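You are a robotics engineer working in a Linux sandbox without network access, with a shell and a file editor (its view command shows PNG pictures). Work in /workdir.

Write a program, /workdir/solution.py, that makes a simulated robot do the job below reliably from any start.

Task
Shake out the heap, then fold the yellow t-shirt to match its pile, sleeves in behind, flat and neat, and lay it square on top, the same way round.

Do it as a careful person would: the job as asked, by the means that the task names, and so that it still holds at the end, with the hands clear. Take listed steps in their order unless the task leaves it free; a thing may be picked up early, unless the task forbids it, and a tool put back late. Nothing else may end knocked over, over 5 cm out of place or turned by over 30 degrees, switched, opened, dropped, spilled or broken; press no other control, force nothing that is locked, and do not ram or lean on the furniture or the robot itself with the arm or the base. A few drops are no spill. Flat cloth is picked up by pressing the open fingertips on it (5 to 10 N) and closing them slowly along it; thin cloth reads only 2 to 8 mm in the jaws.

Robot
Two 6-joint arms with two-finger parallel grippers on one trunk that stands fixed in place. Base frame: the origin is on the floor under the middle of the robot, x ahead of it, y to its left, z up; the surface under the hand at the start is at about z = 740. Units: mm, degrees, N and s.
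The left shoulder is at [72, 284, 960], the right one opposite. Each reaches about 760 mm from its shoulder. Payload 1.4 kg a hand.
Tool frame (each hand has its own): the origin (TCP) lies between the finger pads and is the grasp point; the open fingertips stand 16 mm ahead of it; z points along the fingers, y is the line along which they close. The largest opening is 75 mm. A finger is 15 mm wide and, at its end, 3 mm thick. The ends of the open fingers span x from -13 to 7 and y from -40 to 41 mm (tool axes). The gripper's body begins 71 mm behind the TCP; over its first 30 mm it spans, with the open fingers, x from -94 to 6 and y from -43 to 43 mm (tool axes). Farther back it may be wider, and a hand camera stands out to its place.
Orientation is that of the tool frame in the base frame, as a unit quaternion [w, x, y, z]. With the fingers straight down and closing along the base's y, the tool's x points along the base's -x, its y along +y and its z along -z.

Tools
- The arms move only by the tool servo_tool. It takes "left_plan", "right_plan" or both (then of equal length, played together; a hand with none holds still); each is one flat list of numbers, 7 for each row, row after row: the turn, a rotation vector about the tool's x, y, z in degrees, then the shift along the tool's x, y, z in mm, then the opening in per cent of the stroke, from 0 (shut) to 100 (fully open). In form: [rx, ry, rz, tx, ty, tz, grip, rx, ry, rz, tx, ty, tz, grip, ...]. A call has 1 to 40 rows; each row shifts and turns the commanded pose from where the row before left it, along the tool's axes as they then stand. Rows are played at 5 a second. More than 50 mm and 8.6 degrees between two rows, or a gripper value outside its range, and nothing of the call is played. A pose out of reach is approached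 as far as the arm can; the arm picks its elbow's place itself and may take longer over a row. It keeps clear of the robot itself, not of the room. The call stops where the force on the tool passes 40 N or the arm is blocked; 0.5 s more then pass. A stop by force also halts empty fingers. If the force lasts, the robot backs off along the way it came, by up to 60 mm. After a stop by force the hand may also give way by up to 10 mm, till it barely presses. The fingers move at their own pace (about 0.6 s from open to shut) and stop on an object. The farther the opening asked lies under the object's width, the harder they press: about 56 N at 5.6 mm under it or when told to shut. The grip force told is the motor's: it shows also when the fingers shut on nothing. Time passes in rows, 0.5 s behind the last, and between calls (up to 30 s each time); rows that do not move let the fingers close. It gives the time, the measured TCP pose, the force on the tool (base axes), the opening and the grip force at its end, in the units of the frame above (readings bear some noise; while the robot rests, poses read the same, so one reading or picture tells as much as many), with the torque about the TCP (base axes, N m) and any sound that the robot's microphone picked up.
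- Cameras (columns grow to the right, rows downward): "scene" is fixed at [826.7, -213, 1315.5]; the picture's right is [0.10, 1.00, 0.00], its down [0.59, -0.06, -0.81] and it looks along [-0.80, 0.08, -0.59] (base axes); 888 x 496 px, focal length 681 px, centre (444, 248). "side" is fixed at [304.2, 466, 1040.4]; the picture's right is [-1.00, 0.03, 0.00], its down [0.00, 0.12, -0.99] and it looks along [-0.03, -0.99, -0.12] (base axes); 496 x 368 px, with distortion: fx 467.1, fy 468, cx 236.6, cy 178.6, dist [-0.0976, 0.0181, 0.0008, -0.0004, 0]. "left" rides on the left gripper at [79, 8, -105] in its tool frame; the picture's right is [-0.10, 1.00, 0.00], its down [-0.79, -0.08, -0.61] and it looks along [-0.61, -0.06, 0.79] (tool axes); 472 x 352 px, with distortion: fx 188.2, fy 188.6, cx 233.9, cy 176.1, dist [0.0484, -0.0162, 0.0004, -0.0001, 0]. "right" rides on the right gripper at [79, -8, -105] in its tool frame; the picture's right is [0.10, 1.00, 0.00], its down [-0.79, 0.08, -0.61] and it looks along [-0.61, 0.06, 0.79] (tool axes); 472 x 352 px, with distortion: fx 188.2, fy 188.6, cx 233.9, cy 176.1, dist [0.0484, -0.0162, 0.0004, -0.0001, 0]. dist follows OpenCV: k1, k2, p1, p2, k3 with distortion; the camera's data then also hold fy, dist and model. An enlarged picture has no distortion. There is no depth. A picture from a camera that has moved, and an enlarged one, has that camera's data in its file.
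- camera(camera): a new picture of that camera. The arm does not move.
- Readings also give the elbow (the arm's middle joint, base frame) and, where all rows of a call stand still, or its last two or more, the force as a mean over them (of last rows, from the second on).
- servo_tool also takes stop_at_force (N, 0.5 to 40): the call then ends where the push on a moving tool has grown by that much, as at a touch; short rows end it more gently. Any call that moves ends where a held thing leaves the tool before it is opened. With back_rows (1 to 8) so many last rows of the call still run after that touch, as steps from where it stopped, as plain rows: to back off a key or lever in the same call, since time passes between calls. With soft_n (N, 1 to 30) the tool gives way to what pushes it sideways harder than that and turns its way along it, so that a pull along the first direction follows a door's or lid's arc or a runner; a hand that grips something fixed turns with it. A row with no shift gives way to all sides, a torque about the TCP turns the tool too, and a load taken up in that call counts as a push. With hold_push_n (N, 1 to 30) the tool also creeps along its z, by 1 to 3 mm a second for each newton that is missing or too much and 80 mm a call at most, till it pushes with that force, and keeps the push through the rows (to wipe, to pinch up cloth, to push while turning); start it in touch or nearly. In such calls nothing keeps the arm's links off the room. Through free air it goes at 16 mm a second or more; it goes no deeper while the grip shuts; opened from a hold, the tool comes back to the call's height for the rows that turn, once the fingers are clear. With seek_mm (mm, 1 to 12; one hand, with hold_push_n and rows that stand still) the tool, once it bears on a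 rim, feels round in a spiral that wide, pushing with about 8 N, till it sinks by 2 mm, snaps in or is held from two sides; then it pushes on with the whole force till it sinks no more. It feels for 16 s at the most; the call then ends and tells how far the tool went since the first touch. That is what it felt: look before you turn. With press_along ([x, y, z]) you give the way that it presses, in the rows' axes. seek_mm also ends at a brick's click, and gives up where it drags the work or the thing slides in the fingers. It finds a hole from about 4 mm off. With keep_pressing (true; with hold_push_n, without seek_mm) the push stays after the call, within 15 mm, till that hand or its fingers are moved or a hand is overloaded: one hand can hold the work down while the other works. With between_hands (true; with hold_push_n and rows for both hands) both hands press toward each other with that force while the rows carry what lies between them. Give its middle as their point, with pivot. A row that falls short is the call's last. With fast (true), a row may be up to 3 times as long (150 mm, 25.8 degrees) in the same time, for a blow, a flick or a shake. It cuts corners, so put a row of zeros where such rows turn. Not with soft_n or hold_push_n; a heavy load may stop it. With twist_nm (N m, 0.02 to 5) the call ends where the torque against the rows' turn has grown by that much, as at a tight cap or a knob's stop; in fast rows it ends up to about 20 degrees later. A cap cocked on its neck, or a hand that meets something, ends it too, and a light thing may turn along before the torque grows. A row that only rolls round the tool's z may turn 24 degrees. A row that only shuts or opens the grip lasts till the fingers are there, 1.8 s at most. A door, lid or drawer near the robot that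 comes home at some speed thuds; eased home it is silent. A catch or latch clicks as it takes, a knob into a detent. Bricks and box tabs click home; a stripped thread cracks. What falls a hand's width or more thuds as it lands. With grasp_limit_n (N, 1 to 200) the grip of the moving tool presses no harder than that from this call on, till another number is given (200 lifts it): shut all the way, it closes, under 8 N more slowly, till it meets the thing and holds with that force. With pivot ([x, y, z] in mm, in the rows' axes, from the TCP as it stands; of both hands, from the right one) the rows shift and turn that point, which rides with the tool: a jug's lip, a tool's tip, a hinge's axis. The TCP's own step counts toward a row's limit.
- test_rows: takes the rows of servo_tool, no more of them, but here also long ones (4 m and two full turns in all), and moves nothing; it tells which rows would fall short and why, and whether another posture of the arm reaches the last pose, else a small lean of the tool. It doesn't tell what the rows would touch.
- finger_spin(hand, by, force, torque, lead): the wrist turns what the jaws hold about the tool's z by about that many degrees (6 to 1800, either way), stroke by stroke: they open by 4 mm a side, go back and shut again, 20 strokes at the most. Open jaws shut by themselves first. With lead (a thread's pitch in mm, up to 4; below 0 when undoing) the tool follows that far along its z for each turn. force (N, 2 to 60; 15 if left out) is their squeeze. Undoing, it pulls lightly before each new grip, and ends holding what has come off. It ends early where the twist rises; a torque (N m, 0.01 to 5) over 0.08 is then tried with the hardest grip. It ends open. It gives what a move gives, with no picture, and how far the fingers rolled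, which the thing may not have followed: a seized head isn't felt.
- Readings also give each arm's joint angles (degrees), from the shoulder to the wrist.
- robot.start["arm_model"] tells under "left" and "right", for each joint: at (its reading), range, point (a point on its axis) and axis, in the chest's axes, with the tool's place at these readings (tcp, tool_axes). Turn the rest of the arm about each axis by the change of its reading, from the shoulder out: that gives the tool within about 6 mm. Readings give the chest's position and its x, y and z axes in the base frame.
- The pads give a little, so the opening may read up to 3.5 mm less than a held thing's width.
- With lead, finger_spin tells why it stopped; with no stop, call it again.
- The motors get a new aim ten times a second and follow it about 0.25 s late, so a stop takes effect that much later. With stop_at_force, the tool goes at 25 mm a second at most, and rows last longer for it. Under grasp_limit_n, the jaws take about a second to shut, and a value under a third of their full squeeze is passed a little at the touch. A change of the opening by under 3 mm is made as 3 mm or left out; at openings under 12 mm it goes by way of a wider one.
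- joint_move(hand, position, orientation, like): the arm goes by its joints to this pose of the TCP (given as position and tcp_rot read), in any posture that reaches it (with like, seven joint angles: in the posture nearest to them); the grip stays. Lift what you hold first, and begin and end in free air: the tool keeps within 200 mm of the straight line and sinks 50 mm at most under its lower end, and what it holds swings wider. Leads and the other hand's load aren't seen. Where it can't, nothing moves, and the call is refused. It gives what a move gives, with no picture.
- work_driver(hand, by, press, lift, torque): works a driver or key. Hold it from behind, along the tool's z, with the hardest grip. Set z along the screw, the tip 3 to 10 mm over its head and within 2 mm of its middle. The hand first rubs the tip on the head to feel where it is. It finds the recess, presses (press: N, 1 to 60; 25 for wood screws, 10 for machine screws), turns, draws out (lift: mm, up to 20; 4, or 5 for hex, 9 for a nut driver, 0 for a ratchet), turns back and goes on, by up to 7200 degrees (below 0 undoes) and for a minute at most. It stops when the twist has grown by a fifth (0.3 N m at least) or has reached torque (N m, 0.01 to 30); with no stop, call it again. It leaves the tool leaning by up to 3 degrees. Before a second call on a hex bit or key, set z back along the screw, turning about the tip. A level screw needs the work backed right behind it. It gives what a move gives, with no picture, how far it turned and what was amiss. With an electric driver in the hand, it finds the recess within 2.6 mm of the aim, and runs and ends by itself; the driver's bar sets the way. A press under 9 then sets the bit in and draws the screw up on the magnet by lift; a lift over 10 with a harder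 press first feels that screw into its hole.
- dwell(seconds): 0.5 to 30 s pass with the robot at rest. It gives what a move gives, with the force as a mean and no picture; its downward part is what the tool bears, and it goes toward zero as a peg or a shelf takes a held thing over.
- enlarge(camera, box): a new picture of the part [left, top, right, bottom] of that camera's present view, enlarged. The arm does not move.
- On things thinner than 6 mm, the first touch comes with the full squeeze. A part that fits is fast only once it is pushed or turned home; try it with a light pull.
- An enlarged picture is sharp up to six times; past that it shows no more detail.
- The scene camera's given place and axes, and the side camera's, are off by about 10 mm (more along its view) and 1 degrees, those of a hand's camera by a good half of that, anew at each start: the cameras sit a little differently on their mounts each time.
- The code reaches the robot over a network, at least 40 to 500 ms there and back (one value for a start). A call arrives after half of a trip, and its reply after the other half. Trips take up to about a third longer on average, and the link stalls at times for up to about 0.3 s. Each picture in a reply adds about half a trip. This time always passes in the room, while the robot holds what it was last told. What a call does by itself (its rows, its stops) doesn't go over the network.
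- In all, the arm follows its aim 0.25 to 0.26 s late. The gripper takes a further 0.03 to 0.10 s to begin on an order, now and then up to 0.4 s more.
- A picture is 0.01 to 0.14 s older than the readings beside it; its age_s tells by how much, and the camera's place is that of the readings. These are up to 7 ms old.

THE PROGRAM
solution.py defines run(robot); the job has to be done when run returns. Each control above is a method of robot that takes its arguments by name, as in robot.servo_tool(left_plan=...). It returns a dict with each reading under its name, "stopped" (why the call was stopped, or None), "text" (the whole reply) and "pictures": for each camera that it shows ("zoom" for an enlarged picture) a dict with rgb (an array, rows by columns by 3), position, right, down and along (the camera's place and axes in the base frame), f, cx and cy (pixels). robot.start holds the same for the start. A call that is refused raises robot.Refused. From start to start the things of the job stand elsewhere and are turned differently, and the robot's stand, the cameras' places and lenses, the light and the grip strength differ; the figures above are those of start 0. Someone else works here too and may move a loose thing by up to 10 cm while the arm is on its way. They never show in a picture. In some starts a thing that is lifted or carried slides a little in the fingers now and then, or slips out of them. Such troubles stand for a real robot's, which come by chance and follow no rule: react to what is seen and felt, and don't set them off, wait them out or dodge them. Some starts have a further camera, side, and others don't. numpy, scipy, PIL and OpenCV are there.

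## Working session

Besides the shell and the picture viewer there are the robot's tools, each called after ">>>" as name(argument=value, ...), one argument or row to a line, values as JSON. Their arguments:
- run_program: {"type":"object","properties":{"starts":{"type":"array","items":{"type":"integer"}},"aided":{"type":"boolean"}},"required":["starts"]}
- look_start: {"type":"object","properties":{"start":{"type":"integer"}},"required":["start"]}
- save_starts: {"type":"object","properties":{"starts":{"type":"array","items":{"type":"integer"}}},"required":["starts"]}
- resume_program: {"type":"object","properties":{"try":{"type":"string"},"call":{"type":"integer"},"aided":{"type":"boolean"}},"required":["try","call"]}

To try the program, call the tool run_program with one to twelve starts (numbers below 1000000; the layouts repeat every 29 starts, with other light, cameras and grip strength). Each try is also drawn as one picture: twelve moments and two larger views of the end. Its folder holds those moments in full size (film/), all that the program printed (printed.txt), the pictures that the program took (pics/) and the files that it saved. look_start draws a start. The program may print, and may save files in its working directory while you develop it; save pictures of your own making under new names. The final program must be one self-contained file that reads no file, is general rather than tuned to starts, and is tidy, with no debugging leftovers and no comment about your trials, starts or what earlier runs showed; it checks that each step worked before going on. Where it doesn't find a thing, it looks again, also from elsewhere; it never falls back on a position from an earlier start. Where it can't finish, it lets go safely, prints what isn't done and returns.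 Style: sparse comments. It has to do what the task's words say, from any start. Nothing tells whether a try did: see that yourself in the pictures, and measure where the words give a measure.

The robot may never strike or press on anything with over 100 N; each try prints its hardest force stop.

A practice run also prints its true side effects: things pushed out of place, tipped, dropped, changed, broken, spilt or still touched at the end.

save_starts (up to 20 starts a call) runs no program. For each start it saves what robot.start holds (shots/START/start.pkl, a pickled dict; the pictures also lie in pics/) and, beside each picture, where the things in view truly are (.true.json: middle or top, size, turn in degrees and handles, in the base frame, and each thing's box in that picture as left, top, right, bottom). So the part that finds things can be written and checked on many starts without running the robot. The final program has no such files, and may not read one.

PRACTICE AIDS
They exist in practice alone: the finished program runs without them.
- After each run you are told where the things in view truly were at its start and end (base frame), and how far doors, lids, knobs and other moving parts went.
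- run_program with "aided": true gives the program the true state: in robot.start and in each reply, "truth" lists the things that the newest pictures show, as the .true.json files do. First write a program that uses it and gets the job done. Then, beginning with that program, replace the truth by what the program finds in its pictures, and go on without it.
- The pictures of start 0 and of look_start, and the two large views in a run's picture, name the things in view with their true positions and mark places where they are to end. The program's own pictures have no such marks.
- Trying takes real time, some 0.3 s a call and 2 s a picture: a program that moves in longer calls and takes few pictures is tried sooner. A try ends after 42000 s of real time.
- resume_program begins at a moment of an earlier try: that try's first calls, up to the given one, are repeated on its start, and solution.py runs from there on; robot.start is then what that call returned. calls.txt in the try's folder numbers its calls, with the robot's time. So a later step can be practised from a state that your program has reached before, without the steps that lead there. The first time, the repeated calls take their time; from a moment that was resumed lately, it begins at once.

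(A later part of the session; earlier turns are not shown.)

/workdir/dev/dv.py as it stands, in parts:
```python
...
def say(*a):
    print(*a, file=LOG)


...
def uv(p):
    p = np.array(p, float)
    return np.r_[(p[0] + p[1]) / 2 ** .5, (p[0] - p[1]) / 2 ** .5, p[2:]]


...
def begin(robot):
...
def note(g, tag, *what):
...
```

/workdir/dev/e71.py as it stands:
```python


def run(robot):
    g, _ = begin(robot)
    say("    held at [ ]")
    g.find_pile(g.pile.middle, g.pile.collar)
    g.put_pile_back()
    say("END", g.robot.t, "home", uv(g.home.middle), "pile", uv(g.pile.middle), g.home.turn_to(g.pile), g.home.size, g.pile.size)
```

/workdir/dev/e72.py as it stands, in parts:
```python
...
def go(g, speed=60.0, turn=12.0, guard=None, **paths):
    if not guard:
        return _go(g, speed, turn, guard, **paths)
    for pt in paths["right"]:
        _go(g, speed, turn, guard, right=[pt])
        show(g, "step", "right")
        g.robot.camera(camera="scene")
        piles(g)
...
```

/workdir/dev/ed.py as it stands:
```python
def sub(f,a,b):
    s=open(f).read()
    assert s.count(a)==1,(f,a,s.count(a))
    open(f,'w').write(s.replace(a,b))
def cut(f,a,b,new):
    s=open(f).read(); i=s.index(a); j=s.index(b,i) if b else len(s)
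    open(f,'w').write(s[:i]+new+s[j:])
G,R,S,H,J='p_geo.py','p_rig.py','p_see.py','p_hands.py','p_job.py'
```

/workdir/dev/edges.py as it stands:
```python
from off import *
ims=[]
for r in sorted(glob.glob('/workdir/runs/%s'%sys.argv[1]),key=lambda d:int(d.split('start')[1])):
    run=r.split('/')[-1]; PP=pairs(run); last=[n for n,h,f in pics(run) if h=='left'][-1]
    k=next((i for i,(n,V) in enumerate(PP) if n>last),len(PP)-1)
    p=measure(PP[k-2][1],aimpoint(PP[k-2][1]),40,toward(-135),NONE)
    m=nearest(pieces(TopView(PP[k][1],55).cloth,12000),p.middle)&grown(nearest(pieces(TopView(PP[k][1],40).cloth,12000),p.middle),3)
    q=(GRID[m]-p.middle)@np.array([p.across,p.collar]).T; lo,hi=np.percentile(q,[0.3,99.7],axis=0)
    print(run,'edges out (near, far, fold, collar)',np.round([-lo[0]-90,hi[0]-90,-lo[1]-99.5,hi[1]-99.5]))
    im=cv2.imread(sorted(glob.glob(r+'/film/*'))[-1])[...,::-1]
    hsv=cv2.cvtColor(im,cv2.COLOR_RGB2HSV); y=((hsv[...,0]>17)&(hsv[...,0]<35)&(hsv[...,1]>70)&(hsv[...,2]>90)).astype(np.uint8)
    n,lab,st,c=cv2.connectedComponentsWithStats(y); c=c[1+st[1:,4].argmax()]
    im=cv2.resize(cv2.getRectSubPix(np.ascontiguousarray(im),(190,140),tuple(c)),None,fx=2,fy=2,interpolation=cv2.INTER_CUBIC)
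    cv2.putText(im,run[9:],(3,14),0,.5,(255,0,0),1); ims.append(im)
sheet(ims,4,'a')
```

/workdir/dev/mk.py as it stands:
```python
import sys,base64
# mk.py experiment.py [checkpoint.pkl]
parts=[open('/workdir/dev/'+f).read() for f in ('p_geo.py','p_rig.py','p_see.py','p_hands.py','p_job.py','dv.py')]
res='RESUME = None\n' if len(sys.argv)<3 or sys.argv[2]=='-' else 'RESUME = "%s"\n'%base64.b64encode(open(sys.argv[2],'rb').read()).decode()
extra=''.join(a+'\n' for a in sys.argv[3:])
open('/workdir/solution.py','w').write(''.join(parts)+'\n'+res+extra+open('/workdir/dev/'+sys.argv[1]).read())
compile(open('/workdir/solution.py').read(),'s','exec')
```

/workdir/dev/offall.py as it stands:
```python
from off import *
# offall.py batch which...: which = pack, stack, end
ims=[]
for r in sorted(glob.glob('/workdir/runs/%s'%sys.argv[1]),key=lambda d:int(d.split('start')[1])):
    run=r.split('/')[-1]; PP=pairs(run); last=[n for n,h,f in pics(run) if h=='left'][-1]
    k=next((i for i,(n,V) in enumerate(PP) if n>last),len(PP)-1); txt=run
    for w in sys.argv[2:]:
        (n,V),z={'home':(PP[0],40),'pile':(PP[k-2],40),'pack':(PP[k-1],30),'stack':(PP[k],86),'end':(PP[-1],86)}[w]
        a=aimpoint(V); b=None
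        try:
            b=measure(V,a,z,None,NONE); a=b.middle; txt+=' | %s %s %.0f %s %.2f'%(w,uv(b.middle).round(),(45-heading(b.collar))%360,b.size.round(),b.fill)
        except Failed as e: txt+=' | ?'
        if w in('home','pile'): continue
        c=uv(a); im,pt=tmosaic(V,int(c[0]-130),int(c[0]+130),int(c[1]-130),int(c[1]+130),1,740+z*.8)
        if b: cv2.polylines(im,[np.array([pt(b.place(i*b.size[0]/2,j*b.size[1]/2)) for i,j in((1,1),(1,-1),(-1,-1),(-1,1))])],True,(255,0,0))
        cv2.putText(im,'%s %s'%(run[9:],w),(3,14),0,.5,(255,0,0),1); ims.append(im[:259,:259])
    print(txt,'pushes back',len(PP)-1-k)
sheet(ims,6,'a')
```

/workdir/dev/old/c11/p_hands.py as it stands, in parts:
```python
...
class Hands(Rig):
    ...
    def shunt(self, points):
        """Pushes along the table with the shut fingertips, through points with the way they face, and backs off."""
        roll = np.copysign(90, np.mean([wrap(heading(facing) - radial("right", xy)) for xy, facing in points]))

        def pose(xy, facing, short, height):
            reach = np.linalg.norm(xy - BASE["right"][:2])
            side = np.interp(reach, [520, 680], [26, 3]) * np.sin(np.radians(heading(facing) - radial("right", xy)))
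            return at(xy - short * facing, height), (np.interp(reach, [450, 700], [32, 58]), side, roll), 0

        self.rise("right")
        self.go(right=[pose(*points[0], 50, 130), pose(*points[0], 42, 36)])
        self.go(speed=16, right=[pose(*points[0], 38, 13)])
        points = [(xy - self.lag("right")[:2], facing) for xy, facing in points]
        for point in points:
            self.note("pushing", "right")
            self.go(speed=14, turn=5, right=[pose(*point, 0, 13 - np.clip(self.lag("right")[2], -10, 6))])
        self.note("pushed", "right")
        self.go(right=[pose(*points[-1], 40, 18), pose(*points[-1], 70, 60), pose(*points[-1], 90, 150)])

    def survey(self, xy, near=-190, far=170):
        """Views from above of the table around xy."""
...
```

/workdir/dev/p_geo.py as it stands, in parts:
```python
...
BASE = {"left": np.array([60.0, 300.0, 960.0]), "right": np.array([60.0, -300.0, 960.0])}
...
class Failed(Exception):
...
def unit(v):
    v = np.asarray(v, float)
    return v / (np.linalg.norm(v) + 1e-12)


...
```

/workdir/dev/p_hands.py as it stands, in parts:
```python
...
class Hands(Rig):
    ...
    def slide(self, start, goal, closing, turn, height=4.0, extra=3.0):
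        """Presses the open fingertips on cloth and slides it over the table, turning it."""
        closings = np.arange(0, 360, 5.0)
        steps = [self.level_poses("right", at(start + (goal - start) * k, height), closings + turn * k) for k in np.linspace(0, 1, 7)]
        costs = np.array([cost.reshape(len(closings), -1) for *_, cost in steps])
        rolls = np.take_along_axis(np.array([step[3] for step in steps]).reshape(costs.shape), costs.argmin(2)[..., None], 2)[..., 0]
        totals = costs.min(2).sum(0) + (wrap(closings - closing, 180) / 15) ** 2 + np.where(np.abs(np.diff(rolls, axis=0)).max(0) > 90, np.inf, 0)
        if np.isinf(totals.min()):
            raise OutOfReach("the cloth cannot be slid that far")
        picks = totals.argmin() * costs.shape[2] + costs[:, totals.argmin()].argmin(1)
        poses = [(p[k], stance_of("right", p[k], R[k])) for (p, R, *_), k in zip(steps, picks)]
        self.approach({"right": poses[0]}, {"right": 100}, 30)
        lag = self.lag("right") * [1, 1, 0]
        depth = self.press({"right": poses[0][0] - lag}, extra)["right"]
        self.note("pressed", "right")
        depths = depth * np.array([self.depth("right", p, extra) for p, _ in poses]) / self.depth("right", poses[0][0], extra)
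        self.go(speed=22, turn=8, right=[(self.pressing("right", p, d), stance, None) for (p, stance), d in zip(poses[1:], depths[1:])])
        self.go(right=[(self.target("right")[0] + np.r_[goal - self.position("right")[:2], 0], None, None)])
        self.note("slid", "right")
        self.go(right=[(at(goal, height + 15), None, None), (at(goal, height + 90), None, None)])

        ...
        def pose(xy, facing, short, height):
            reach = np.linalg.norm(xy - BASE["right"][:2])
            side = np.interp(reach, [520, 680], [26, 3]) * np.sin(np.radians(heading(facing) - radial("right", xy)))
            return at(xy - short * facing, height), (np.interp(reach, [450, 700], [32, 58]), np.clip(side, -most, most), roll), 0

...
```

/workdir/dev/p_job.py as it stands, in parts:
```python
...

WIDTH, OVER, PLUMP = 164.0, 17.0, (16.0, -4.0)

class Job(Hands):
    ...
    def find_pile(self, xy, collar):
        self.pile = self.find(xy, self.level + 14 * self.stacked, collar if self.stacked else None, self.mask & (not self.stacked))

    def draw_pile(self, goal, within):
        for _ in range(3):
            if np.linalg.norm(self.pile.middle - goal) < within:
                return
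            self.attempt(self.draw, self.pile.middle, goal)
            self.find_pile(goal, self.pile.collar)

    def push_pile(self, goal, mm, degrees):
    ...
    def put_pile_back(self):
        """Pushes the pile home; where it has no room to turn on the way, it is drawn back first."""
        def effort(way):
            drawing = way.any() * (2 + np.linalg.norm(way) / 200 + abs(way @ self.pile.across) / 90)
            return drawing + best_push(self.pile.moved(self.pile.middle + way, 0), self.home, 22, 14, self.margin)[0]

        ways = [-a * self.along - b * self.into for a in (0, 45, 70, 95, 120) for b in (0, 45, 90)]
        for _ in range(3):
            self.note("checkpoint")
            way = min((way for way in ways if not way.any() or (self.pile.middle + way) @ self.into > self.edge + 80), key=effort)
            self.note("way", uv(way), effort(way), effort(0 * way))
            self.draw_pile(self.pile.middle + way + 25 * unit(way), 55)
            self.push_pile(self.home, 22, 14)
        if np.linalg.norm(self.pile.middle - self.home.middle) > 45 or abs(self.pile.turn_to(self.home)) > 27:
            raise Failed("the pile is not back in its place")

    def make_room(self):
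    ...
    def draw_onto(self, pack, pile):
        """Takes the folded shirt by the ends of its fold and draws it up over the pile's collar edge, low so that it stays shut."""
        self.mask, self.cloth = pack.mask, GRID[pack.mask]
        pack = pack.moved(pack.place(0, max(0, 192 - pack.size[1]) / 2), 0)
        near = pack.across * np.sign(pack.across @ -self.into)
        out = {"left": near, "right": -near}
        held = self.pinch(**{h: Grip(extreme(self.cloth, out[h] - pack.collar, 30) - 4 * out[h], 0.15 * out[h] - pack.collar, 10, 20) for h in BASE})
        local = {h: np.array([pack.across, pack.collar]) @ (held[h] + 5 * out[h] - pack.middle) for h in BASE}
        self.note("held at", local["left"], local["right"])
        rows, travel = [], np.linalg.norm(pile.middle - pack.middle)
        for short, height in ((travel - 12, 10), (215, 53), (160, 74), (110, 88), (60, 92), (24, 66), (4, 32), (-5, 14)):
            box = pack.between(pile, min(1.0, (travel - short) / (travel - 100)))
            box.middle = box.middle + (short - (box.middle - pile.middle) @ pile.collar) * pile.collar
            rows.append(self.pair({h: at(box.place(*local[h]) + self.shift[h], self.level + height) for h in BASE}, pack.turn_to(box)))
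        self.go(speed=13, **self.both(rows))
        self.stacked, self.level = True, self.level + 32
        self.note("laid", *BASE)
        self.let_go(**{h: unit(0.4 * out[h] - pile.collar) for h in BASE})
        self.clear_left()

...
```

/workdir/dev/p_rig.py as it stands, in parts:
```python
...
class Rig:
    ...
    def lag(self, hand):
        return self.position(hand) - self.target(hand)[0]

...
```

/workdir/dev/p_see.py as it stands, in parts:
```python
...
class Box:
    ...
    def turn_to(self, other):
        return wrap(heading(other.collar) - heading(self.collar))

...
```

```bash
cd /workdir/dev && cat ../runs/091_start132/log.txt; ls ../runs/091_start132/pics | head -60
```

```text
== find #290 t=413 real 1383 top 785.0 open 0.26 (486, 606, 149) (495, 597, 147)
    box [477. 597.] theta 148 [164. 179.] fill 0.97
    push [ 2 54 90] [564. 597.] 194.84
behind   #292 t=417.2 r uv [343. 618. 755.] err [-1.  2.  6.] F [-1. -2.  1.] open 0.0 st [52.  8. 90.]
step     #293 t=419.1 r uv [367. 604. 750.] err [-0.  3.  7.] F [-2. -2.  1.] open 0.0 st [52.  8. 90.]
      piles (486, 606, 770, 149) (495, 597, 750, 147)
step     #295 t=420.9 r uv [380. 589. 751.] err [-1.  5.  8.] F [-1. -1.  2.] open 0.0 st [52.  7. 90.]
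      piles (496, 602, 770, 152) (503, 596, 750, 150)
step     #297 t=422.7 r uv [393. 574. 752.] err [-2.  5.  9.] F [-1.  0.  2.] open 0.0 st [52.  6. 90.]
      piles (508, 598, 770, 157) (513, 595, 750, 154)
step     #299 t=424.6 r uv [411. 561. 753.] err [ 1.  5. 10.] F [-1.  0.  2.] open 0.0 st [53.  4. 90.]
      piles (524, 595, 770, 163) (528, 597, 750, 158)
step     #301 t=426.4 r uv [428. 549. 754.] err [ 0.  4. 11.] F [-1.  0.  1.] open 0.0 st [54.  3. 90.]
      piles (537, 593, 770, 168) (540, 596, 750, 163)
step     #303 t=428.1 r uv [447. 541. 754.] err [ 1.  4. 11.] F [-0.  1.  1.] open 0.0 st [56.  1. 90.]
      piles (553, 593, 770, 173) (553, 597, 750, 167)
step     #305 t=429.9 r uv [467. 534. 755.] err [ 2.  5. 12.] F [-2. -0.  1.] open 0.0 st [57.  1. 90.]
      piles (569, 595, 770, 177) (568, 599, 750, 171)
step     #307 t=431.7 r uv [486. 529. 755.] err [ 2.  5. 12.] F [-2. -2.  1.] open 0.0 st [58.  0. 90.]
      piles (581, 602, 750, 174) (585, 598, 770, 181)
pushed   #308 t=431.7 r uv [486. 529. 755.] err [ 2.  5. 12.] F [-2. -2.  1.] open 0.0 st [58.  0. 90.]
== find #313 t=438 real 1417 top 785.0 open 0.26 (585, 598, 181) (581, 602, 174)
    box [565. 590.] theta 179 [163. 186.] fill 0.94
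322_right.json
322_right.png
325_right.json
325_right.png
327_right.json
327_right.png
331_scene.json
331_scene.png
333_scene.json
333_scene.png
335_scene.json
335_scene.png
337_scene.json
337_scene.png
339_scene.json
339_scene.png
341_scene.json
341_scene.png
343_scene.json
343_scene.png
345_scene.json
345_scene.png
348_right.json
348_right.png
350_right.json
350_right.png
```

```bash
cd /workdir/dev && cat > pz.py <<'EOF'
import glob,re,numpy as np
num=lambda s:[float(x) for x in re.findall(r'-?\d+\.?\d*',s)]
D=[]
for f in sorted(glob.glob('/workdir/runs/0[6-9]*/log.txt')):
    if int(f[14:17])<67: continue
    b=None; st=0
    for l in open(f):
        if 'held at [' in l: st=1
        if l.startswith('behind') or l.startswith('pushed'):
            p,e,F,s=[np.array(num(x)) for x in re.findall(r'\[(.*?)\]',l)]
            r=np.linalg.norm(p[:2]-[-170,255])
            if l[0]=='b': b=(p,e,F,r)
            elif b: D.append((int(f[14:17]),int(f.split('start')[1].split('/')[0]),st,b[3],r,b[0][2],b[1][2],p[2],e[2],F[2],s[1]))
D=np.array(D); np.set_printoptions(precision=1,suppress=True,linewidth=200)
print(len(D))
for lo,hi in((300,500),(500,560),(560,620),(620,660),(660,690),(690,740)):
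  for a,b in((-200,10),(10,50),(50,100),(100,300)):
    m=(D[:,4]>=lo)&(D[:,4]<hi)&(D[:,4]-D[:,3]>=a)&(D[:,4]-D[:,3]<b)
    if m.sum(): print(lo,hi,a,b,m.sum(),'behind z %.1f err %.1f | end z %.1f sd %.1f max %.0f err %.1f Fz %.1f'%(D[m,5].mean(),D[m,6].mean(),D[m,7].mean(),D[m,7].std(),D[m,7].max(),D[m,8].mean(),D[m,9].mean()))
EOF
python3 pz.py; cat drift.py
```

```text
272
300 500 10 50 7 behind z 748.3 err 1.4 | end z 743.9 sd 2.0 max 747 err -0.4 Fz 1.0
300 500 50 100 2 behind z 750.5 err 3.5 | end z 745.0 sd 1.0 max 746 err 2.5 Fz 0.0
300 500 100 300 3 behind z 749.3 err 2.3 | end z 744.3 sd 1.2 max 746 err 0.7 Fz 0.3
500 560 -200 10 2 behind z 751.5 err 4.5 | end z 742.0 sd 0.0 max 742 err 0.5 Fz 1.0
500 560 10 50 4 behind z 750.0 err 3.0 | end z 743.0 sd 1.7 max 744 err 0.0 Fz -0.2
500 560 50 100 10 behind z 748.5 err 1.6 | end z 745.5 sd 0.8 max 747 err 1.4 Fz 0.5
500 560 100 300 13 behind z 748.5 err 1.5 | end z 745.2 sd 1.2 max 748 err 0.9 Fz 0.5
560 620 -200 10 5 behind z 750.2 err 3.2 | end z 742.0 sd 0.6 max 743 err -0.6 Fz 0.4
560 620 10 50 22 behind z 750.5 err 3.6 | end z 745.2 sd 2.2 max 751 err 2.1 Fz 0.5
560 620 50 100 16 behind z 749.8 err 2.8 | end z 745.5 sd 1.4 max 747 err 2.3 Fz 0.4
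560 620 100 300 25 behind z 749.7 err 2.6 | end z 745.9 sd 2.2 max 750 err 2.2 Fz 0.9
620 660 -200 10 1 behind z 748.0 err 1.0 | end z 747.0 sd 0.0 max 747 err 2.0 Fz 0.0
620 660 10 50 39 behind z 751.5 err 4.5 | end z 744.8 sd 1.3 max 748 err 2.9 Fz 0.8
620 660 50 100 19 behind z 752.1 err 5.1 | end z 744.3 sd 1.3 max 746 err 2.4 Fz 0.8
620 660 100 300 29 behind z 748.9 err 2.1 | end z 747.9 sd 2.1 max 752 err 4.2 Fz 0.8
660 690 10 50 12 behind z 752.0 err 5.2 | end z 745.9 sd 1.8 max 751 err 4.6 Fz 0.7
660 690 50 100 14 behind z 752.7 err 5.6 | end z 746.7 sd 4.1 max 756 err 5.8 Fz 0.6
660 690 100 300 34 behind z 749.4 err 2.4 | end z 748.4 sd 2.1 max 752 err 4.8 Fz 0.6
690 740 10 50 2 behind z 753.5 err 7.0 | end z 743.5 sd 0.5 max 744 err 3.5 Fz 0.5
690 740 50 100 2 behind z 753.5 err 5.5 | end z 751.0 sd 4.0 max 755 err 9.0 Fz 0.5
690 740 100 300 11 behind z 748.7 err 1.7 | end z 750.8 sd 1.3 max 753 err 6.7 Fz 0.5
import sys,glob,pickle,re,numpy as np
np.set_printoptions(precision=0,suppress=True,linewidth=200)
for g in sys.argv[1:]:
  for r in sorted(glob.glob('/workdir/runs/'+g)):
    L=open(r+'/log.txt').read().split('\n'); k=max([i for i,l in enumerate(L) if 'held at [' in l],default=None)
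    if k is None: continue
    out=[]; push=''; prev=None
    for l in L[k:]:
        m=re.match(r'== find #(\d+)',l)
        if ' push ' in l: push=re.search(r'\[.*?\]',l).group(0)
        if m:
            d=pickle.load(open(r+'/v%03d_find.pkl'%int(m.group(1)),'rb')); t,p=d['truth']['yellow t-shirt'],d['pile']
            a=np.radians(p['yaw']+90); kk=np.array([np.cos(a),np.sin(a)]); M=np.array([[-kk[1],kk[0]],kk])
            loc=lambda q:(np.array(q)[...,:2]-p['centre'][:2])@M.T
            C=loc(t['corners']); C=C[np.argsort(np.arctan2(C[:,1],C[:,0]))]
            now=np.r_[loc(t['centre']),loc(t['neck']),np.degrees(np.arctan2(*(C[1]-C[0])[::-1]))]
            if prev is None: out.append('mid,neck,turn %s'%now)
            elif np.abs(now-prev)[:4].max()>2: out.append('%s %s'%(push,now-prev))
            prev=now
    print(r[14:],*out,sep=' | ')
```

```bash
cd /workdir/dev && (python3 edges.py '0[89][069]_start1??' > /tmp/edges.txt 2>&1 &) ; python3 offall.py '0[89][069]_start1??' home pack 2>&1 | cut -c1-150; sleep 20; cat /tmp/edges.txt
```

```text
086_start100 | home [445. 619.] 99 [165. 195.] 0.94 | pack [ 65. 477.] 180 [182. 184.] 0.92 pushes back 2
086_start101 | home [490. 535.] 86 [157. 194.] 0.94 | pack [ 62. 484.] 186 [187. 182.] 0.92 pushes back 2
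086_start102 | home [434. 579.] 55 [167. 196.] 0.95 | pack [ 65. 461.] 172 [174. 184.] 0.95 pushes back 3
086_start103 | home [414. 691.] 73 [155. 197.] 0.91 | pack [ 42. 530.] 189 [185. 183.] 0.93 pushes back 3
086_start104 | home [463. 534.] 117 [161. 186.] 0.95 | pack [ 54. 456.] 180 [197. 188.] 0.92 pushes back 2
086_start105 | home [438. 506.] 100 [160. 189.] 0.95 | pack [ 59. 451.] 177 [190. 181.] 0.92 pushes back 1
086_start106 | home [381. 688.] 72 [165. 195.] 0.94 | pack [ 19. 543.] 191 [173. 192.] 0.93 pushes back 2
086_start107 | home [444. 501.] 85 [161. 191.] 0.94 | pack [ 46. 486.] 190 [173. 187.] 0.94 pushes back 3
086_start108 | home [334. 654.] 90 [164. 193.] 0.94 | pack [ 40. 521.] 191 [172. 192.] 0.95 pushes back 1
086_start109 | home [461. 520.] 56 [167. 197.] 0.95 | pack [ 63. 441.] 178 [180. 182.] 0.94 pushes back 3
086_start110 | home [499. 535.] 91 [163. 193.] 0.94 | pack [ 58. 453.] 181 [191. 188.] 0.95 pushes back 2
086_start111 | home [440. 550.] 99 [163. 193.] 0.94 | pack [ 63. 501.] 195 [177. 191.] 0.94 pushes back 5
089_start112 | home [473. 615.] 54 [166. 196.] 0.95 | pack [ 63. 498.] 180 [184. 185.] 0.91 pushes back 7
089_start113 | home [465. 610.] 81 [162. 193.] 0.94 | pack [ 68. 513.] 178 [191. 187.] 0.92 pushes back 2
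089_start114 | home [438. 564.] 72 [165. 197.] 0.94 | pack [ 65. 500.] 181 [187. 192.] 0.95 pushes back 3
089_start115 | home [487. 504.] 93 [164. 195.] 0.94 | pack [ 23. 464.] 195 [169. 188.] 0.93 pushes back 2
089_start116 | home [465. 641.] 91 [167. 198.] 0.94 | pack [ 59. 450.] 175 [193. 184.] 0.92 pushes back 2
089_start117 | home [484. 609.] 95 [163. 194.] 0.93 | pack [ 29. 475.] 182 [188. 187.] 0.90 pushes back 3
089_start118 | home [369. 610.] 98 [157. 195.] 0.95 | pack [ 43. 500.] 189 [182. 184.] 0.93 pushes back 1
089_start119 | home [511. 550.] 86 [162. 194.] 0.94 | pack [ 62. 477.] 181 [178. 188.] 0.94 pushes back 4
090_start120 | home [471. 583.] 56 [163. 194.] 0.95 | pack [ 67. 480.] 177 [186. 184.] 0.94 pushes back 2
089_start121 | home [456. 588.] 90 [160. 194.] 0.94 | pack [ 35. 556.] 182 [158. 199.] 0.91 pushes back 2
090_start122 | home [424. 653.] 104 [167. 197.] 0.94 | pack [ 60. 502.] 175 [189. 183.] 0.94 pushes back 2
090_start123 | home [483. 630.] 117 [164. 190.] 0.95 | pack [ 62. 484.] 180 [185. 180.] 0.94 pushes back 2
090_start124 | home [505. 523.] 77 [162. 192.] 0.94 | pack [ 40. 476.] 185 [193. 181.] 0.94 pushes back 3
090_start125 | home [482. 645.] 121 [162. 188.] 0.95 | pack [ 58. 487.] 191 [182. 194.] 0.91 pushes back 3
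089_start126 | home [390. 588.] 80 [162. 193.] 0.95 | pack [ 56. 518.] 185 [182. 187.] 0.91 pushes back 2
090_start127 | home [514. 557.] 97 [174. 201.] 0.94 | pack [ 29. 483.] 197 [205. 182.] 0.94 pushes back 3
090_start128 | home [452. 487.] 90 [161. 192.] 0.95 | pack [ 62. 449.] 174 [185. 181.] 0.94 pushes back 2
090_start129 | home [446. 620.] 98 [164. 194.] 0.94 | pack [ 60. 465.] 178 [180. 192.] 0.93 pushes back 4
090_start132 | home [404. 683.] 68 [162. 193.] 0.95 | pack [ 38. 527.] 194 [174. 185.] 0.94 pushes back 2
089_start135 | home [377. 686.] 72 [164. 193.] 0.95 | pack [ 56. 533.] 181 [170. 189.] 0.95 pushes back 3
090_start136 | home [443. 502.] 84 [162. 193.] 0.94 | pack [ 64. 467.] 180 [194. 182.] 0.92 pushes back 7
089_start137 | home [332. 650.] 91 [162. 192.] 0.94 | pack [ 61. 518.] 180 [184. 190.] 0.94 pushes back 3
090_start138 | home [459. 516.] 55 [166. 195.] 0.95 | pack [ 67. 447.] 174 [189. 182.] 0.92 pushes back 4
090_start140 | home [436. 548.] 99 [164. 194.] 0.94 | pack [ 69. 484.] 180 [165. 191.] 0.95 pushes back 2
086_start100 edges out (near, far, fold, collar) [ 6.  5. -3.  2.]
086_start101 edges out (near, far, fold, collar) [10.  7. -0. -1.]
086_start102 edges out (near, far, fold, collar) [ 8. -2.  3. -2.]
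086_start103 edges out (near, far, fold, collar) [ 8.  6. -2.  3.]
086_start104 edges out (near, far, fold, collar) [10. 13. -2.  4.]
086_start105 edges out (near, far, fold, collar) [15.  8. -4.  0.]
086_start106 edges out (near, far, fold, collar) [ 3. 12. -9. 20.]
086_start107 edges out (near, far, fold, collar) [5. 5. 3. 4.]
086_start108 edges out (near, far, fold, collar) [  2.   1. -10.  20.]
086_start109 edges out (near, far, fold, collar) [10. -4. 12. -1.]
086_start110 edges out (near, far, fold, collar) [ 4. 10. -3.  8.]
086_start111 edges out (near, far, fold, collar) [-3. 12.  0.  8.]
089_start112 edges out (near, far, fold, collar) [-1. 16. -5.  4.]
089_start113 edges out (near, far, fold, collar) [ 4. 16. -6.  7.]
089_start114 edges out (near, far, fold, collar) [ 8.  1. -2. 11.]
089_start115 edges out (near, far, fold, collar) [-4.  4. -3.  3.]
089_start116 edges out (near, far, fold, collar) [14. 10.  9. -5.]
089_start117 edges out (near, far, fold, collar) [8. 9. 1. 0.]
089_start118 edges out (near, far, fold, collar) [ 4.  5. -3. 10.]
089_start119 edges out (near, far, fold, collar) [ 3. -1. -1.  3.]
090_start120 edges out (near, far, fold, collar) [ 3. 14. -9.  5.]
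089_start121 edges out (near, far, fold, collar) [-1. 10.  2.  7.]
090_start122 edges out (near, far, fold, collar) [ 9. 19.  2.  1.]
090_start123 edges out (near, far, fold, collar) [ 4. 11.  3.  1.]
090_start124 edges out (near, far, fold, collar) [-1. 21.  2.  1.]
090_start125 edges out (near, far, fold, collar) [-3. 15.  1. 10.]
089_start126 edges out (near, far, fold, collar) [ 1. 12. -7.  1.]
090_start127 edges out (near, far, fold, collar) [23.  6. -6.  4.]
090_start128 edges out (near, far, fold, collar) [6. 6. 5. 0.]
090_start129 edges out (near, far, fold, collar) [ 3.  6. -7. 14.]
090_start132 edges out (near, far, fold, collar) [  1.   9. -12.  12.]
089_start135 edges out (near, far, fold, collar) [  8.   2. -10.  11.]
090_start136 edges out (near, far, fold, collar) [ 6. 16.  0. -2.]
089_start137 edges out (near, far, fold, collar) [ 4. 12. -7.  9.]
090_start138 edges out (near, far, fold, collar) [17.  5.  9. -3.]
090_start140 edges out (near, far, fold, collar) [-1.  5.  2.  7.]
```

```bash
cd /workdir/dev && cat judge.py; python3 judge.py '080_start*' '077_start*' '076_start*' 2>&1 | cut -c1-220
```

```text
import sys,glob,pickle,numpy as np
np.set_printoptions(precision=0,suppress=True,linewidth=200)
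for g in sys.argv[1:]:
  for r in sorted(glob.glob('/workdir/runs/'+g),key=lambda d:int(d.split('start')[1])):
    fs=sorted(glob.glob(r+'/v*.pkl'),key=lambda f:int(f.split('/v')[-1].split('_')[0]))
    if not fs: continue
    d=pickle.load(open(fs[-1],'rb')); t,p=d['truth']['yellow t-shirt'],d['pile']
    if t['centre'][2]<785: print(r[14:],'not stacked'); continue
    a=np.radians(p['yaw']+90); k=np.array([np.cos(a),np.sin(a)]); M=np.array([[-k[1],k[0]],k])
    loc=lambda q:(np.array(q)[...,:2]-p['centre'][:2])@M.T
    C=loc(t['corners']); C=C[np.argsort(np.arctan2(C[:,1],C[:,0]))]
    lo,hi=C.min(0),C.max(0)
    print(r[14:].ljust(12),'size',hi-lo-[180,199],'edges out',np.r_[-lo[0]-90,hi[0]-90,-lo[1]-99.5,hi[1]-99.5],'corners in',(np.abs(C)-[90,99.5]).ravel(),'mid',loc(t['centre']),'neck',loc(t['neck']),t['neck'][2]-781,'top',t['top_z']-781,t['lies_open'])
080_start60  size [-2. -2.] edges out [  9. -11. -44.  42.] corners in [-24. -44. -11. -77. -30.  42.   9.  -1.] mid [-2. 36.] neck [-41. 120.] 6.0 top 40.0 0.25
080_start61  size [-14. -11.] edges out [-19.   6.  -1. -10.] corners in [-19.  -9.  -1.  -1.   6. -10. -35. -13.] mid [ 12. -14.] neck [15. 79.] 6.0 top 36.0 0.27
080_start62  size [ 14. -22.] edges out [ 13.   1. -15.  -7.] corners in [ 13. -18.   1. -15.  -5.  -7.   0. -32.] mid [-2. -7.] neck [-5. 89.] 5.0 top 38.0 0.3
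080_start63  size [ -6. -12.] edges out [-5. -1. -8. -5.] corners in [ -5. -19.  -4.  -8.  -1.  -5. -23.  -5.] mid [ 9. -6.] neck [12. 80.] 6.0 top 37.0 0.29
080_start64  size [ 31. -30.] edges out [ 12.  19.  -6. -24.] corners in [ 12. -17.   2.  -6.  19. -25. -22. -24.] mid [  8. -10.] neck [13. 92.] 3.0 top 35.0 0.3
080_start66  size [  3. -18.] edges out [ -1.   4.   8. -26.] corners in [ -1.  -6.  -9.   8.   4. -30. -12. -26.] mid [  4. -17.] neck [-8. 78.] 6.0 top 37.0 0.29
080_start68  size [-8. -5.] edges out [-8.  1. -7.  1.] corners in [ -8.  -7.   1. -21. -18.   1. -16.   1.] mid [ 1. -1.] neck [-22.  86.] 7.0 top 38.0 0.3
080_start70  size [-3. -1.] edges out [ 5. -9. -8.  7.] corners in [  5.  -8.  -9. -15. -13.   7. -12.   0.] mid [-4. -8.] neck [-11.  76.] 9.0 top 35.0 0.31
080_start72  size [ -3. -20.] edges out [  0.  -3.  -3. -17.] corners in [  0. -11. -13.  -3.  -3. -17.  -0. -34.] mid [ -2. -12.] neck [-8. 78.] 7.0 top 38.0 0.27
080_start80  size [-2. -1.] edges out [ 4. -7.  3. -4.] corners in [  4.   3.  -7. -11. -26.  -4. -13. -11.] mid [ -9. -20.] neck [-29.  66.] 11.0 top 40.0 0.3
080_start83  size [ 0. -1.] edges out [-10.  10. -13.  12.] corners in [-10. -17.  10. -13.   3.  -2. -41.  12.] mid [11. -9.] neck [-7. 82.] 13.0 top 36.0 0.3
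080_start85  size [ 11. -11.] edges out [ 5.  7. -7. -4.] corners in [  5.  -9.  -4.  -7.   7.  -5. -30.  -4.] mid [  0. -13.] neck [-1. 80.] 10.0 top 35.0 0.3
077_start51  size [5. 6.] edges out [ 6. -1.  9. -2.] corners in [-10.   9.  -1. -19. -25.  -2.   6. -37.] mid [ -6. -12.] neck [-26.  86.] 2.0 top 35.0 0.29
077_start52  size [ 10. -10.] edges out [ 10.   0.  -1. -10.] corners in [ -1.  -1.   0. -10.  -6. -10.  10. -47.] mid [  1. -15.] neck [-16.  85.] 9.0 top 34.0 0.3
077_start53  size [ 10. -19.] edges out [ -9.  20.   4. -24.] corners in [ -9.  -9.  11.   4.  20. -36. -24. -24.] mid [ 17. -19.] neck [10. 83.] 6.0 top 35.0 0.3
077_start54 not stacked
077_start56  size [  1. -17.] edges out [  8.  -7. -10.  -7.] corners in [  8. -10.  -7. -11. -11.  -7.   8. -44.] mid [ -2. -12.] neck [-24.  82.] 8.0 top 36.0 0.3
077_start58  size [ 0. -3.] edges out [ 10. -10.   6.  -8.] corners in [ 10.   6. -10.  -6. -33.  -8.  -9. -19.] mid [-11. -21.] neck [-23.  79.] 9.0 top 37.0 0.3
077_start59  size [ -3. -25.] edges out [  0.  -4.   2. -27.] corners in [  0.  -6.  -5.   2.  -4. -37.  -6. -27.] mid [  0. -18.] neck [-5. 82.] 2.0 top 34.0 0.28
077_start74  size [  6. -10.] edges out [ 18. -12. -16.   7.] corners in [  3. -16. -12. -39. -24.   7.  18. -15.] mid [-9.  9.] neck [-31. 108.] -2.0 top 38.0 0.29
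077_start75  size [ 20. -23.] edges out [  6.  14.  -0. -22.] corners in [  6. -17.   0.  -0.  14. -22.  -2. -30.] mid [  4. -11.] neck [-8. 83.] 7.0 top 32.0 0.31
077_start77  size [ 8. -2.] edges out [-15.  23. -11.   9.] corners in [-15. -27.  23. -11.  14.  -3. -53.   9.] mid [24. -6.] neck [33. 72.] 9.0 top 37.0 0.31
077_start78  size [ -3. -16.] edges out [  3.  -5.  -7. -10.] corners in [ -4. -12.  -5.  -7. -15. -10.   3. -31.] mid [  1. -10.] neck [-1. 83.] 3.0 top 38.0 0.29
077_start79  size [ -1. -17.] edges out [ -7.   6.   1. -19.] corners in [-10.  -8. -12.   1.   6. -19.  -7. -42.] mid [  5. -15.] neck [-1. 75.] 8.0 top 38.0 0.28
076_start30  size [-8.  4.] edges out [  2. -10. -21.  26.] corners in [  2. -25. -10. -21. -24.  26.  -4.   1.] mid [3. 8.] neck [ -3. 110.] -5.0 top 35.0 0.32
076_start33  size [ 5. -1.] edges out [-6. 11. -2.  1.] corners in [ -6.  -6. -12.  -2.  11. -16. -38.   1.] mid [  5. -15.] neck [ 1. 68.] 8.0 top 34.0 0.29
076_start34  size [-15.  -7.] edges out [ -3. -12. -17.  11.] corners in [ -3. -23. -12. -17. -25.  11. -25.   5.] mid [ -2. -12.] neck [ 1. 82.] 12.0 top 36.0 0.28
076_start36  size [-4. -4.] edges out [-15.  11.  -9.   5.] corners in [-15. -12.  -4.  -9.  11.  -4. -60.   5.] mid [ 9. -8.] neck [ 2. 87.] 11.0 top 38.0 0.3
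076_start40  size [ 25. -26.] edges out [ 18.   7.  -5. -21.] corners in [  8.  -5. -35. -20.   7. -28.  18. -21.] mid [-20. -13.] neck [-1. 75.] 12.0 top 44.0 0.28
076_start41  size [  3. -14.] edges out [ 6. -3. -7. -7.] corners in [ -7.  -7.  -3. -15. -11.  -7.   6. -37.] mid [  0. -11.] neck [-16.  81.] 6.0 top 36.0 0.29
076_start43  size [-12.  -9.] edges out [ -3. -10.  -5.  -4.] corners in [ -3. -10. -10.  -5. -23.  -5. -26.  -4.] mid [ -5. -15.] neck [-30.  80.] 9.0 top 41.0 0.29
076_start46  size [ 6. 12.] edges out [ 15.  -8. -12.  23.] corners in [ -3. -12.  -8. -27. -39.  23.  15. -14.] mid [-7.  1.] neck [-8. 87.] 6.0 top 39.0 0.3
076_start47  size [-13.   0.] edges out [ -7.  -6. -12.  12.] corners in [ -9. -12.  -6. -15. -41.  12.  -7.  -2.] mid [ -2. -10.] neck [-19.  77.] 15.0 top 36.0 0.29
076_start49 not stacked
076_start55  size [-12.  -9.] edges out [ -1. -10. -13.   4.] corners in [ -3. -18. -10. -13. -28.   4.  -1.  -4.] mid [ -1. -12.] neck [18. 83.] 12.0 top 35.0 0.3
076_start57  size [  3. -15.] edges out [ 9. -6. -9. -5.] corners in [ -6.  -9.  -6. -19. -25.  -5.   9. -36.] mid [ 4. -9.] neck [-25.  89.] 3.0 top 39.0 0.29
```

```bash
cd /workdir/dev && python3 - <<'EOF'
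from ed import *
sub(H,'''        lag = self.lag("right")
        points = [(xy - lag[:2], facing) for xy, facing in points]
        with suppress(Stopped):
            self.go(speed=14, turn=5, guard=14, right=[pose(*point, 0, 8 - 0.8 * lag[2]) for point in points])
''','''        lag = self.lag("right")
        points = [(xy - lag[:2], facing) for xy, facing in points]
        heights = np.interp([np.linalg.norm(xy - BASE["right"][:2]) for xy, _ in points], [600, 700], [8, 3]) - 0.8 * lag[2]
        with suppress(Stopped):
            self.go(speed=14, turn=5, guard=14, right=[pose(*point, 0, height) for point, height in zip(points, heights)])
''')
sub(J,'self.stacked, self.level = True, self.level + 32','self.stacked, self.level = True, self.level + 10')
sub(J,'self.level + 14 * self.stacked','self.level + 36 * self.stacked')
sub(J,'''            self.draw_pile(self.pile.middle + way + 25 * unit(way), 55)
            self.push_pile(self.home, 22, 14)
        if np.linalg.norm(self.pile.middle - self.home.middle) > 45 or abs(self.pile.turn_to(self.home)) > 27:
            raise Failed("the pile is not back in its place")
''','''            self.draw_pile(self.pile.middle + way + 12 * unit(way), 50)
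            self.push_pile(self.home, 22, 14)
            if np.linalg.norm(self.pile.middle - self.home.middle) < 40 and abs(self.pile.turn_to(self.home)) < 24:
                return
        raise Failed("the pile is not back in its place")
''')
sub(J,'WIDTH, OVER, PLUMP = 164.0, 17.0, (16.0, -4.0)','WIDTH, OVER, PLUMP = 158.0, 17.0, (14.0, -4.0)')
sub(J,'73, 91)','70, 88)')
EOF
grep -h "on pile\|drawn" ../runs/08[1-8]*/log.txt | tail -24; python3 mk.py e71.py ../runs/077_start79/c325.pkl; python3 - <<'EOF'
import pickle,zlib
c=pickle.loads(zlib.decompress(open('/workdir/runs/077_start79/c325.pkl','rb').read()))
print(c['rig'].get('level'),c['rig'].get('stacked'))
EOF
```

```text
on pile  #332 t=461.1 r uv [257. 559. 787.] err [ 9.  8. 17.] F [ 1. -0.  2.] open 0.0 st [58. -0. 90.]
drawn    #334 t=463.8 r uv [162. 558. 784.] err [10.  6. 13.] F [ 2. -0.  1.] open 0.0 st [58. -0. 90.]
76.61438404456385 True
```

```bash
cd /workdir/dev && cat > e73.py <<'EOF'


def run(robot):
    g, _ = begin(robot)
    say("    held at [ ]")
    g.level -= 22
    g.find_pile(g.pile.middle, g.pile.collar)
    g.put_pile_back()
    say("END", g.robot.t, "home", uv(g.home.middle), "pile", uv(g.pile.middle), g.home.turn_to(g.pile), g.home.size, g.pile.size)
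EOF
python3 mk.py e73.py ../runs/077_start79/c325.pkl
```

```text
(no output)
```

>>> resume_program(
  try="077_start79",
  call=325,
  aided=true,
)

```text
start 79: the program ran to its end; ended at 544 s after 54 calls; force stops 0; side effects: none; picture: runs/092_start79/film.png
truly, at the start (base frame, mm): yellow t-shirt middle [365.0, -349.0, 773.0], its own corners (two of the hem, then the upper outer ends) [[290.0, -295.0, 750.0], [330.0, -369.0, 741.0], [375.0, -452.0, 745.0], [397.0, -259.0, 741.0]], the middle of its top edge [453.0, -380.0, 745.0], 21% lying open; steel pot middle [163.0, -573.0, 768.0], turned 135.0 degrees; brass sieve middle [100.0, -614.0, 764.0], turned 135.0 degrees; door lever middle [644.0, 236.0, 1021.0], turned to -0.0 degrees (shut 0.0, open 40.0)
truly, at the end (base frame, mm): yellow t-shirt middle [708.0, -195.0, 793.0], its own corners (two of the hem, then the upper outer ends) [[796.0, -196.0, 791.0], [749.0, -250.0, 792.0], [749.0, -189.0, 803.0], [688.0, -168.0, 789.0]], the middle of its top edge [763.0, -272.0, 788.0], 28% lying open; door middle [440.0, 440.0, 999.0], turned to 0.0 degrees (shut 0.0, open 100.0); folded yellow t-shirt middle [714.0, -213.0, 770.0], turned -138.0 degrees; folded yellow t-shirt middle [707.0, -212.0, 750.0], turned -143.0 degrees; door lever middle [644.0, 236.0, 1021.0], turned to -0.0 degrees (shut 0.0, open 40.0)
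truly, parts that move: door lever turns from 0 (shut) to 40 (open) degrees: -0 at the start, -0 to -0 on the way, -0 at the end; door turns from 0 (shut) to 100 (open) degrees: 0 at the start, 0 to 0 on the way, 0 at the end
```

```bash
cd /workdir/dev && cat ../runs/092_start79/log.txt; python3 drift.py '092*' '088*'; python3 judge.py '092*'
```

```text
    held at [ ]
== find #329 t=455 real 1650 top 820.0 open 0.27 (293, 581, 183) (300, 585, 185)
    box [289. 581.] theta 184 [169. 179.] fill 0.95
    way [-95.   0.] 4.43 7.61
on pile  #331 t=460.0 r uv [265. 563. 786.] err [13.  9. 27.] F [-1. -0.  3.] open 0.0 st [58. -0. 90.]
drawn    #333 t=462.8 r uv [157. 563. 784.] err [16.  9. 24.] F [1. 0. 2.] open 0.0 st [58. -0. 90.]
== find #338 t=468 real 1712 top 818.0 open 0.28 (211, 580, 181) (218, 584, 183)
    box [206. 580.] theta 180 [169. 177.] fill 0.95
    push [  2 -36  30] [235. 575.] 169.56
behind   #340 t=472.4 r uv [ 82. 618. 751.] err [-1.  2.  2.] F [-0. -1.  1.] open 0.0 st [33. 21. 90.]
pushed   #341 t=475.6 r uv [145. 629. 751.] err [-3.  5.  5.] F [-1. -0.  1.] open 0.0 st [36. 22. 90.]
== find #346 t=481 real 1738 top 818.0 open 0.27 (241, 578, 172) (247, 584, 175)
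    box [237. 577.] theta 170 [168. 178.] fill 0.95
    push [  1 -54 135] [339. 652.] 99.54
behind   #348 t=485.2 r uv [170. 473. 751.] err [-1.  1.  2.] F [-1. -1.  0.] open 0.0 st [ 32. -18. -90.]
pushed   #349 t=494.9 r uv [249. 677. 758.] err [ 3.  6. 12.] F [-2. -2.  2.] open 0.0 st [ 46.   9. -90.]
== find #354 t=500 real 1849 top 818.0 open 0.28 (349, 684, 122) (352, 672, 128)
    box [347. 674.] theta 122 [188. 178.] fill 0.93
    way [ -0. -90.] 3.99 6.38
on pile  #356 t=505.3 r uv [320. 654. 788.] err [13. 12. 35.] F [-1. -1.  3.] open 0.0 st [58. -0. 90.]
drawn    #358 t=508.2 r uv [320. 554. 787.] err [12. 26. 34.] F [0. 2. 3.] open 0.0 st [58. -0. 90.]
== find #363 t=513 real 1925 top 818.0 open 0.28 (348, 598, 122) (351, 585, 128)
    box [344. 588.] theta 121 [183. 174.] fill 0.94
    push [  0 -54  60] [337. 647.] 89.65
behind   #365 t=517.4 r uv [358. 451. 759.] err [ 5.  2. 10.] F [ 0. -0. -0.] open 0.0 st [ 43. -21. -90.]
pushed   #366 t=523.3 r uv [280. 545. 742.] err [ 8. -4.  2.] F [-0. -0.  0.] open 0.0 st [ 40. -20. -90.]
== find #371 t=529 real 1947 top 818.0 open 0.29 (350, 603, 120) (352, 591, 126)
    box [344. 593.] theta 119 [182. 174.] fill 0.95
    push [  0 -45  60] [335. 652.] 93.38
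behind   #373 t=533.0 r uv [363. 460. 758.] err [7. 1. 9.] F [ 0. -1.  1.] open 0.0 st [ 44. -20. -90.]
pushed   #374 t=538.3 r uv [292. 546. 742.] err [ 9. -5.  2.] F [ 1.  0. -0.] open 0.0 st [ 41. -20. -90.]
== find #379 t=544 real 1990 top 818.0 open 0.28 (354, 655, 93) (350, 650, 98)
    box [346. 640.] theta 95 [181. 175.] fill 0.92
END 543.6 home [333. 652.] pile [346. 640.] -3.7400856018066406 [162. 193.] [181. 175.]
092_start79 | mid,neck,turn [  5. -16.   0.  74.  -4.] |  [ 1.  3. -1. 10.  2.] | [  1 -54 135] [ 5. -3.  6. -3.  1.] | [  1 -54 135] [-3. -2. -7. -5.  3.]
088_start79 | mid,neck,turn [  5. -16.   0.  74.  -4.] |  [-0.  1. -3.  6.  1.] | [  1 -54 150] [ 2.  0.  2. -0.  0.]
092_start79  size [  5. -23.] edges out [ -5.  10.  -2. -22.] corners in [-14.  -2.  -6.  -4.  10. -22.  -5. -39.] mid [  8. -17.] neck [-3. 77.] 7.0 top 37.0 0.28
```

View /workdir/runs/092_start79/film.png

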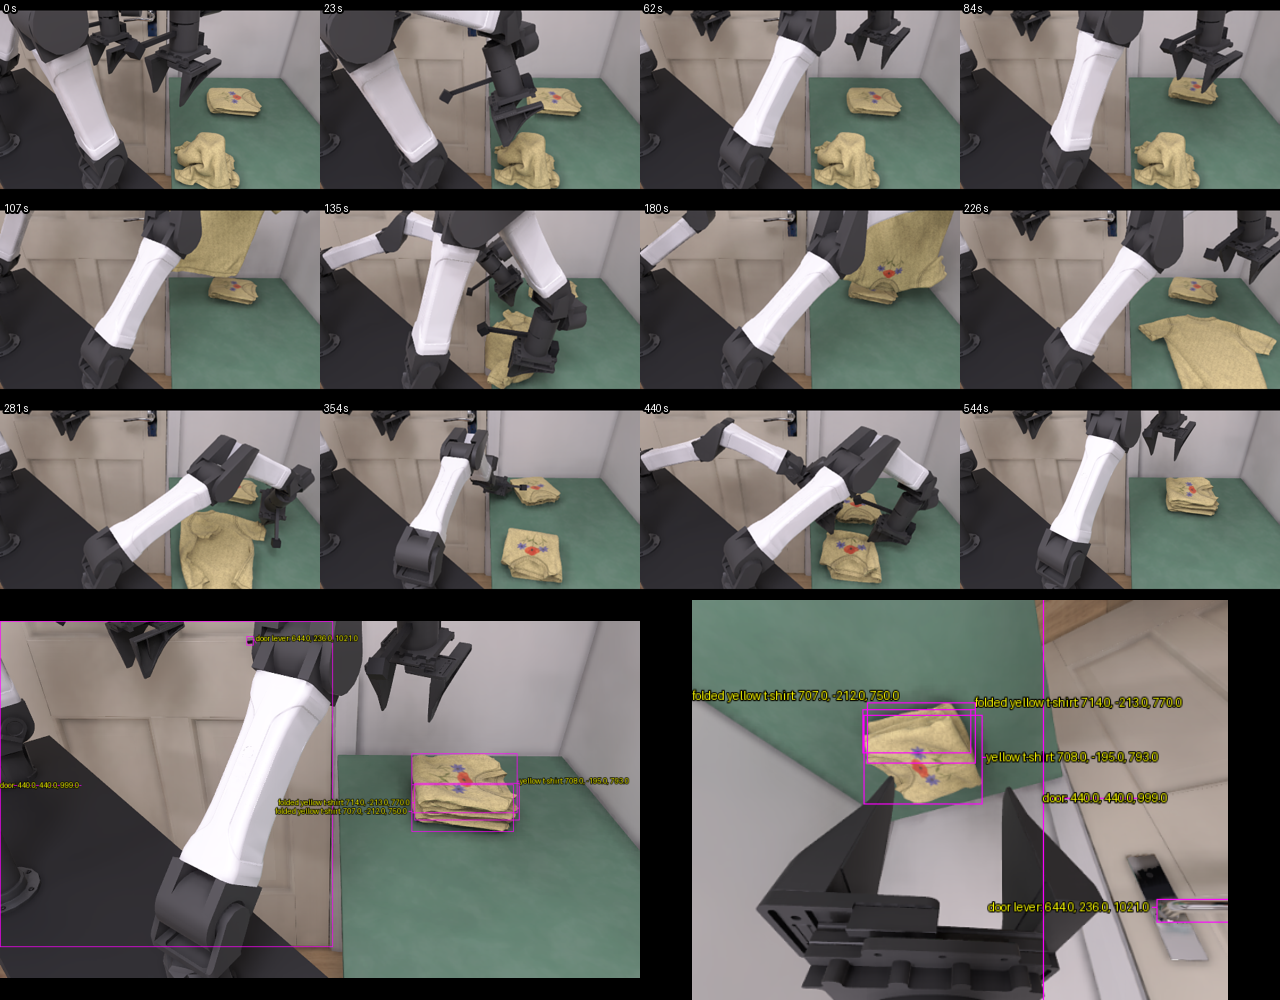

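```bash
cd /workdir/dev && python3 - <<'EOF'
from ed import *
sub(H,'''        lag = self.lag("right")
        points = [(xy - lag[:2], facing) for xy, facing in points]
        heights = np.interp([np.linalg.norm(xy - BASE["right"][:2]) for xy, _ in points], [600, 700], [8, 3]) - 0.8 * lag[2]
        with suppress(Stopped):
            self.go(speed=14, turn=5, guard=14, right=[pose(*point, 0, height) for point, height in zip(points, heights)])
        self.note("pushed", "right")
''','''        points = [(xy - self.lag("right")[:2], facing) for xy, facing in points]
        with suppress(Stopped):
            for k in range(0, len(points), 2):
                height = 6.5 - 0.9 * self.lag("right")[2]
                self.go(speed=14, turn=5, guard=14, right=[pose(*point, 0, height) for point in points[k:k + 2]])
                self.note("pushing", "right")
        self.note("pushed", "right")
''')
EOF
python3 mk.py e73.py ../runs/077_start79/c325.pkl
```

```text
(no output)
```

>>> resume_program(
  try="077_start79",
  call=325,
  aided=true,
)

```text
start 79: the program ran to its end; ended at 492 s after 24 calls; force stops 0; side effects: none; picture: runs/093_start79/film.png
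truly, at the start (base frame, mm): yellow t-shirt middle [365.0, -349.0, 773.0], its own corners (two of the hem, then the upper outer ends) [[290.0, -295.0, 750.0], [330.0, -369.0, 741.0], [375.0, -452.0, 745.0], [397.0, -259.0, 741.0]], the middle of its top edge [453.0, -380.0, 745.0], 21% lying open; steel pot middle [163.0, -573.0, 768.0], turned 135.0 degrees; brass sieve middle [100.0, -614.0, 764.0], turned 135.0 degrees; door lever middle [644.0, 236.0, 1021.0], turned to -0.0 degrees (shut 0.0, open 40.0)
truly, at the end (base frame, mm): yellow t-shirt middle [706.0, -221.0, 794.0], its own corners (two of the hem, then the upper outer ends) [[792.0, -208.0, 792.0], [757.0, -265.0, 793.0], [746.0, -206.0, 803.0], [680.0, -199.0, 788.0]], the middle of its top edge [777.0, -284.0, 789.0], 28% lying open; door middle [440.0, 440.0, 999.0], turned to 0.0 degrees (shut 0.0, open 100.0); folded yellow t-shirt middle [713.0, -234.0, 770.0], turned -128.0 degrees; folded yellow t-shirt middle [710.0, -226.0, 750.0], turned -131.0 degrees; door lever middle [644.0, 236.0, 1021.0], turned to -0.0 degrees (shut 0.0, open 40.0)
truly, parts that move: door lever turns from 0 (shut) to 40 (open) degrees: -0 at the start, -0 to -0 on the way, -0 at the end; door turns from 0 (shut) to 100 (open) degrees: 0 at the start, 0 to 0 on the way, 0 at the end
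```

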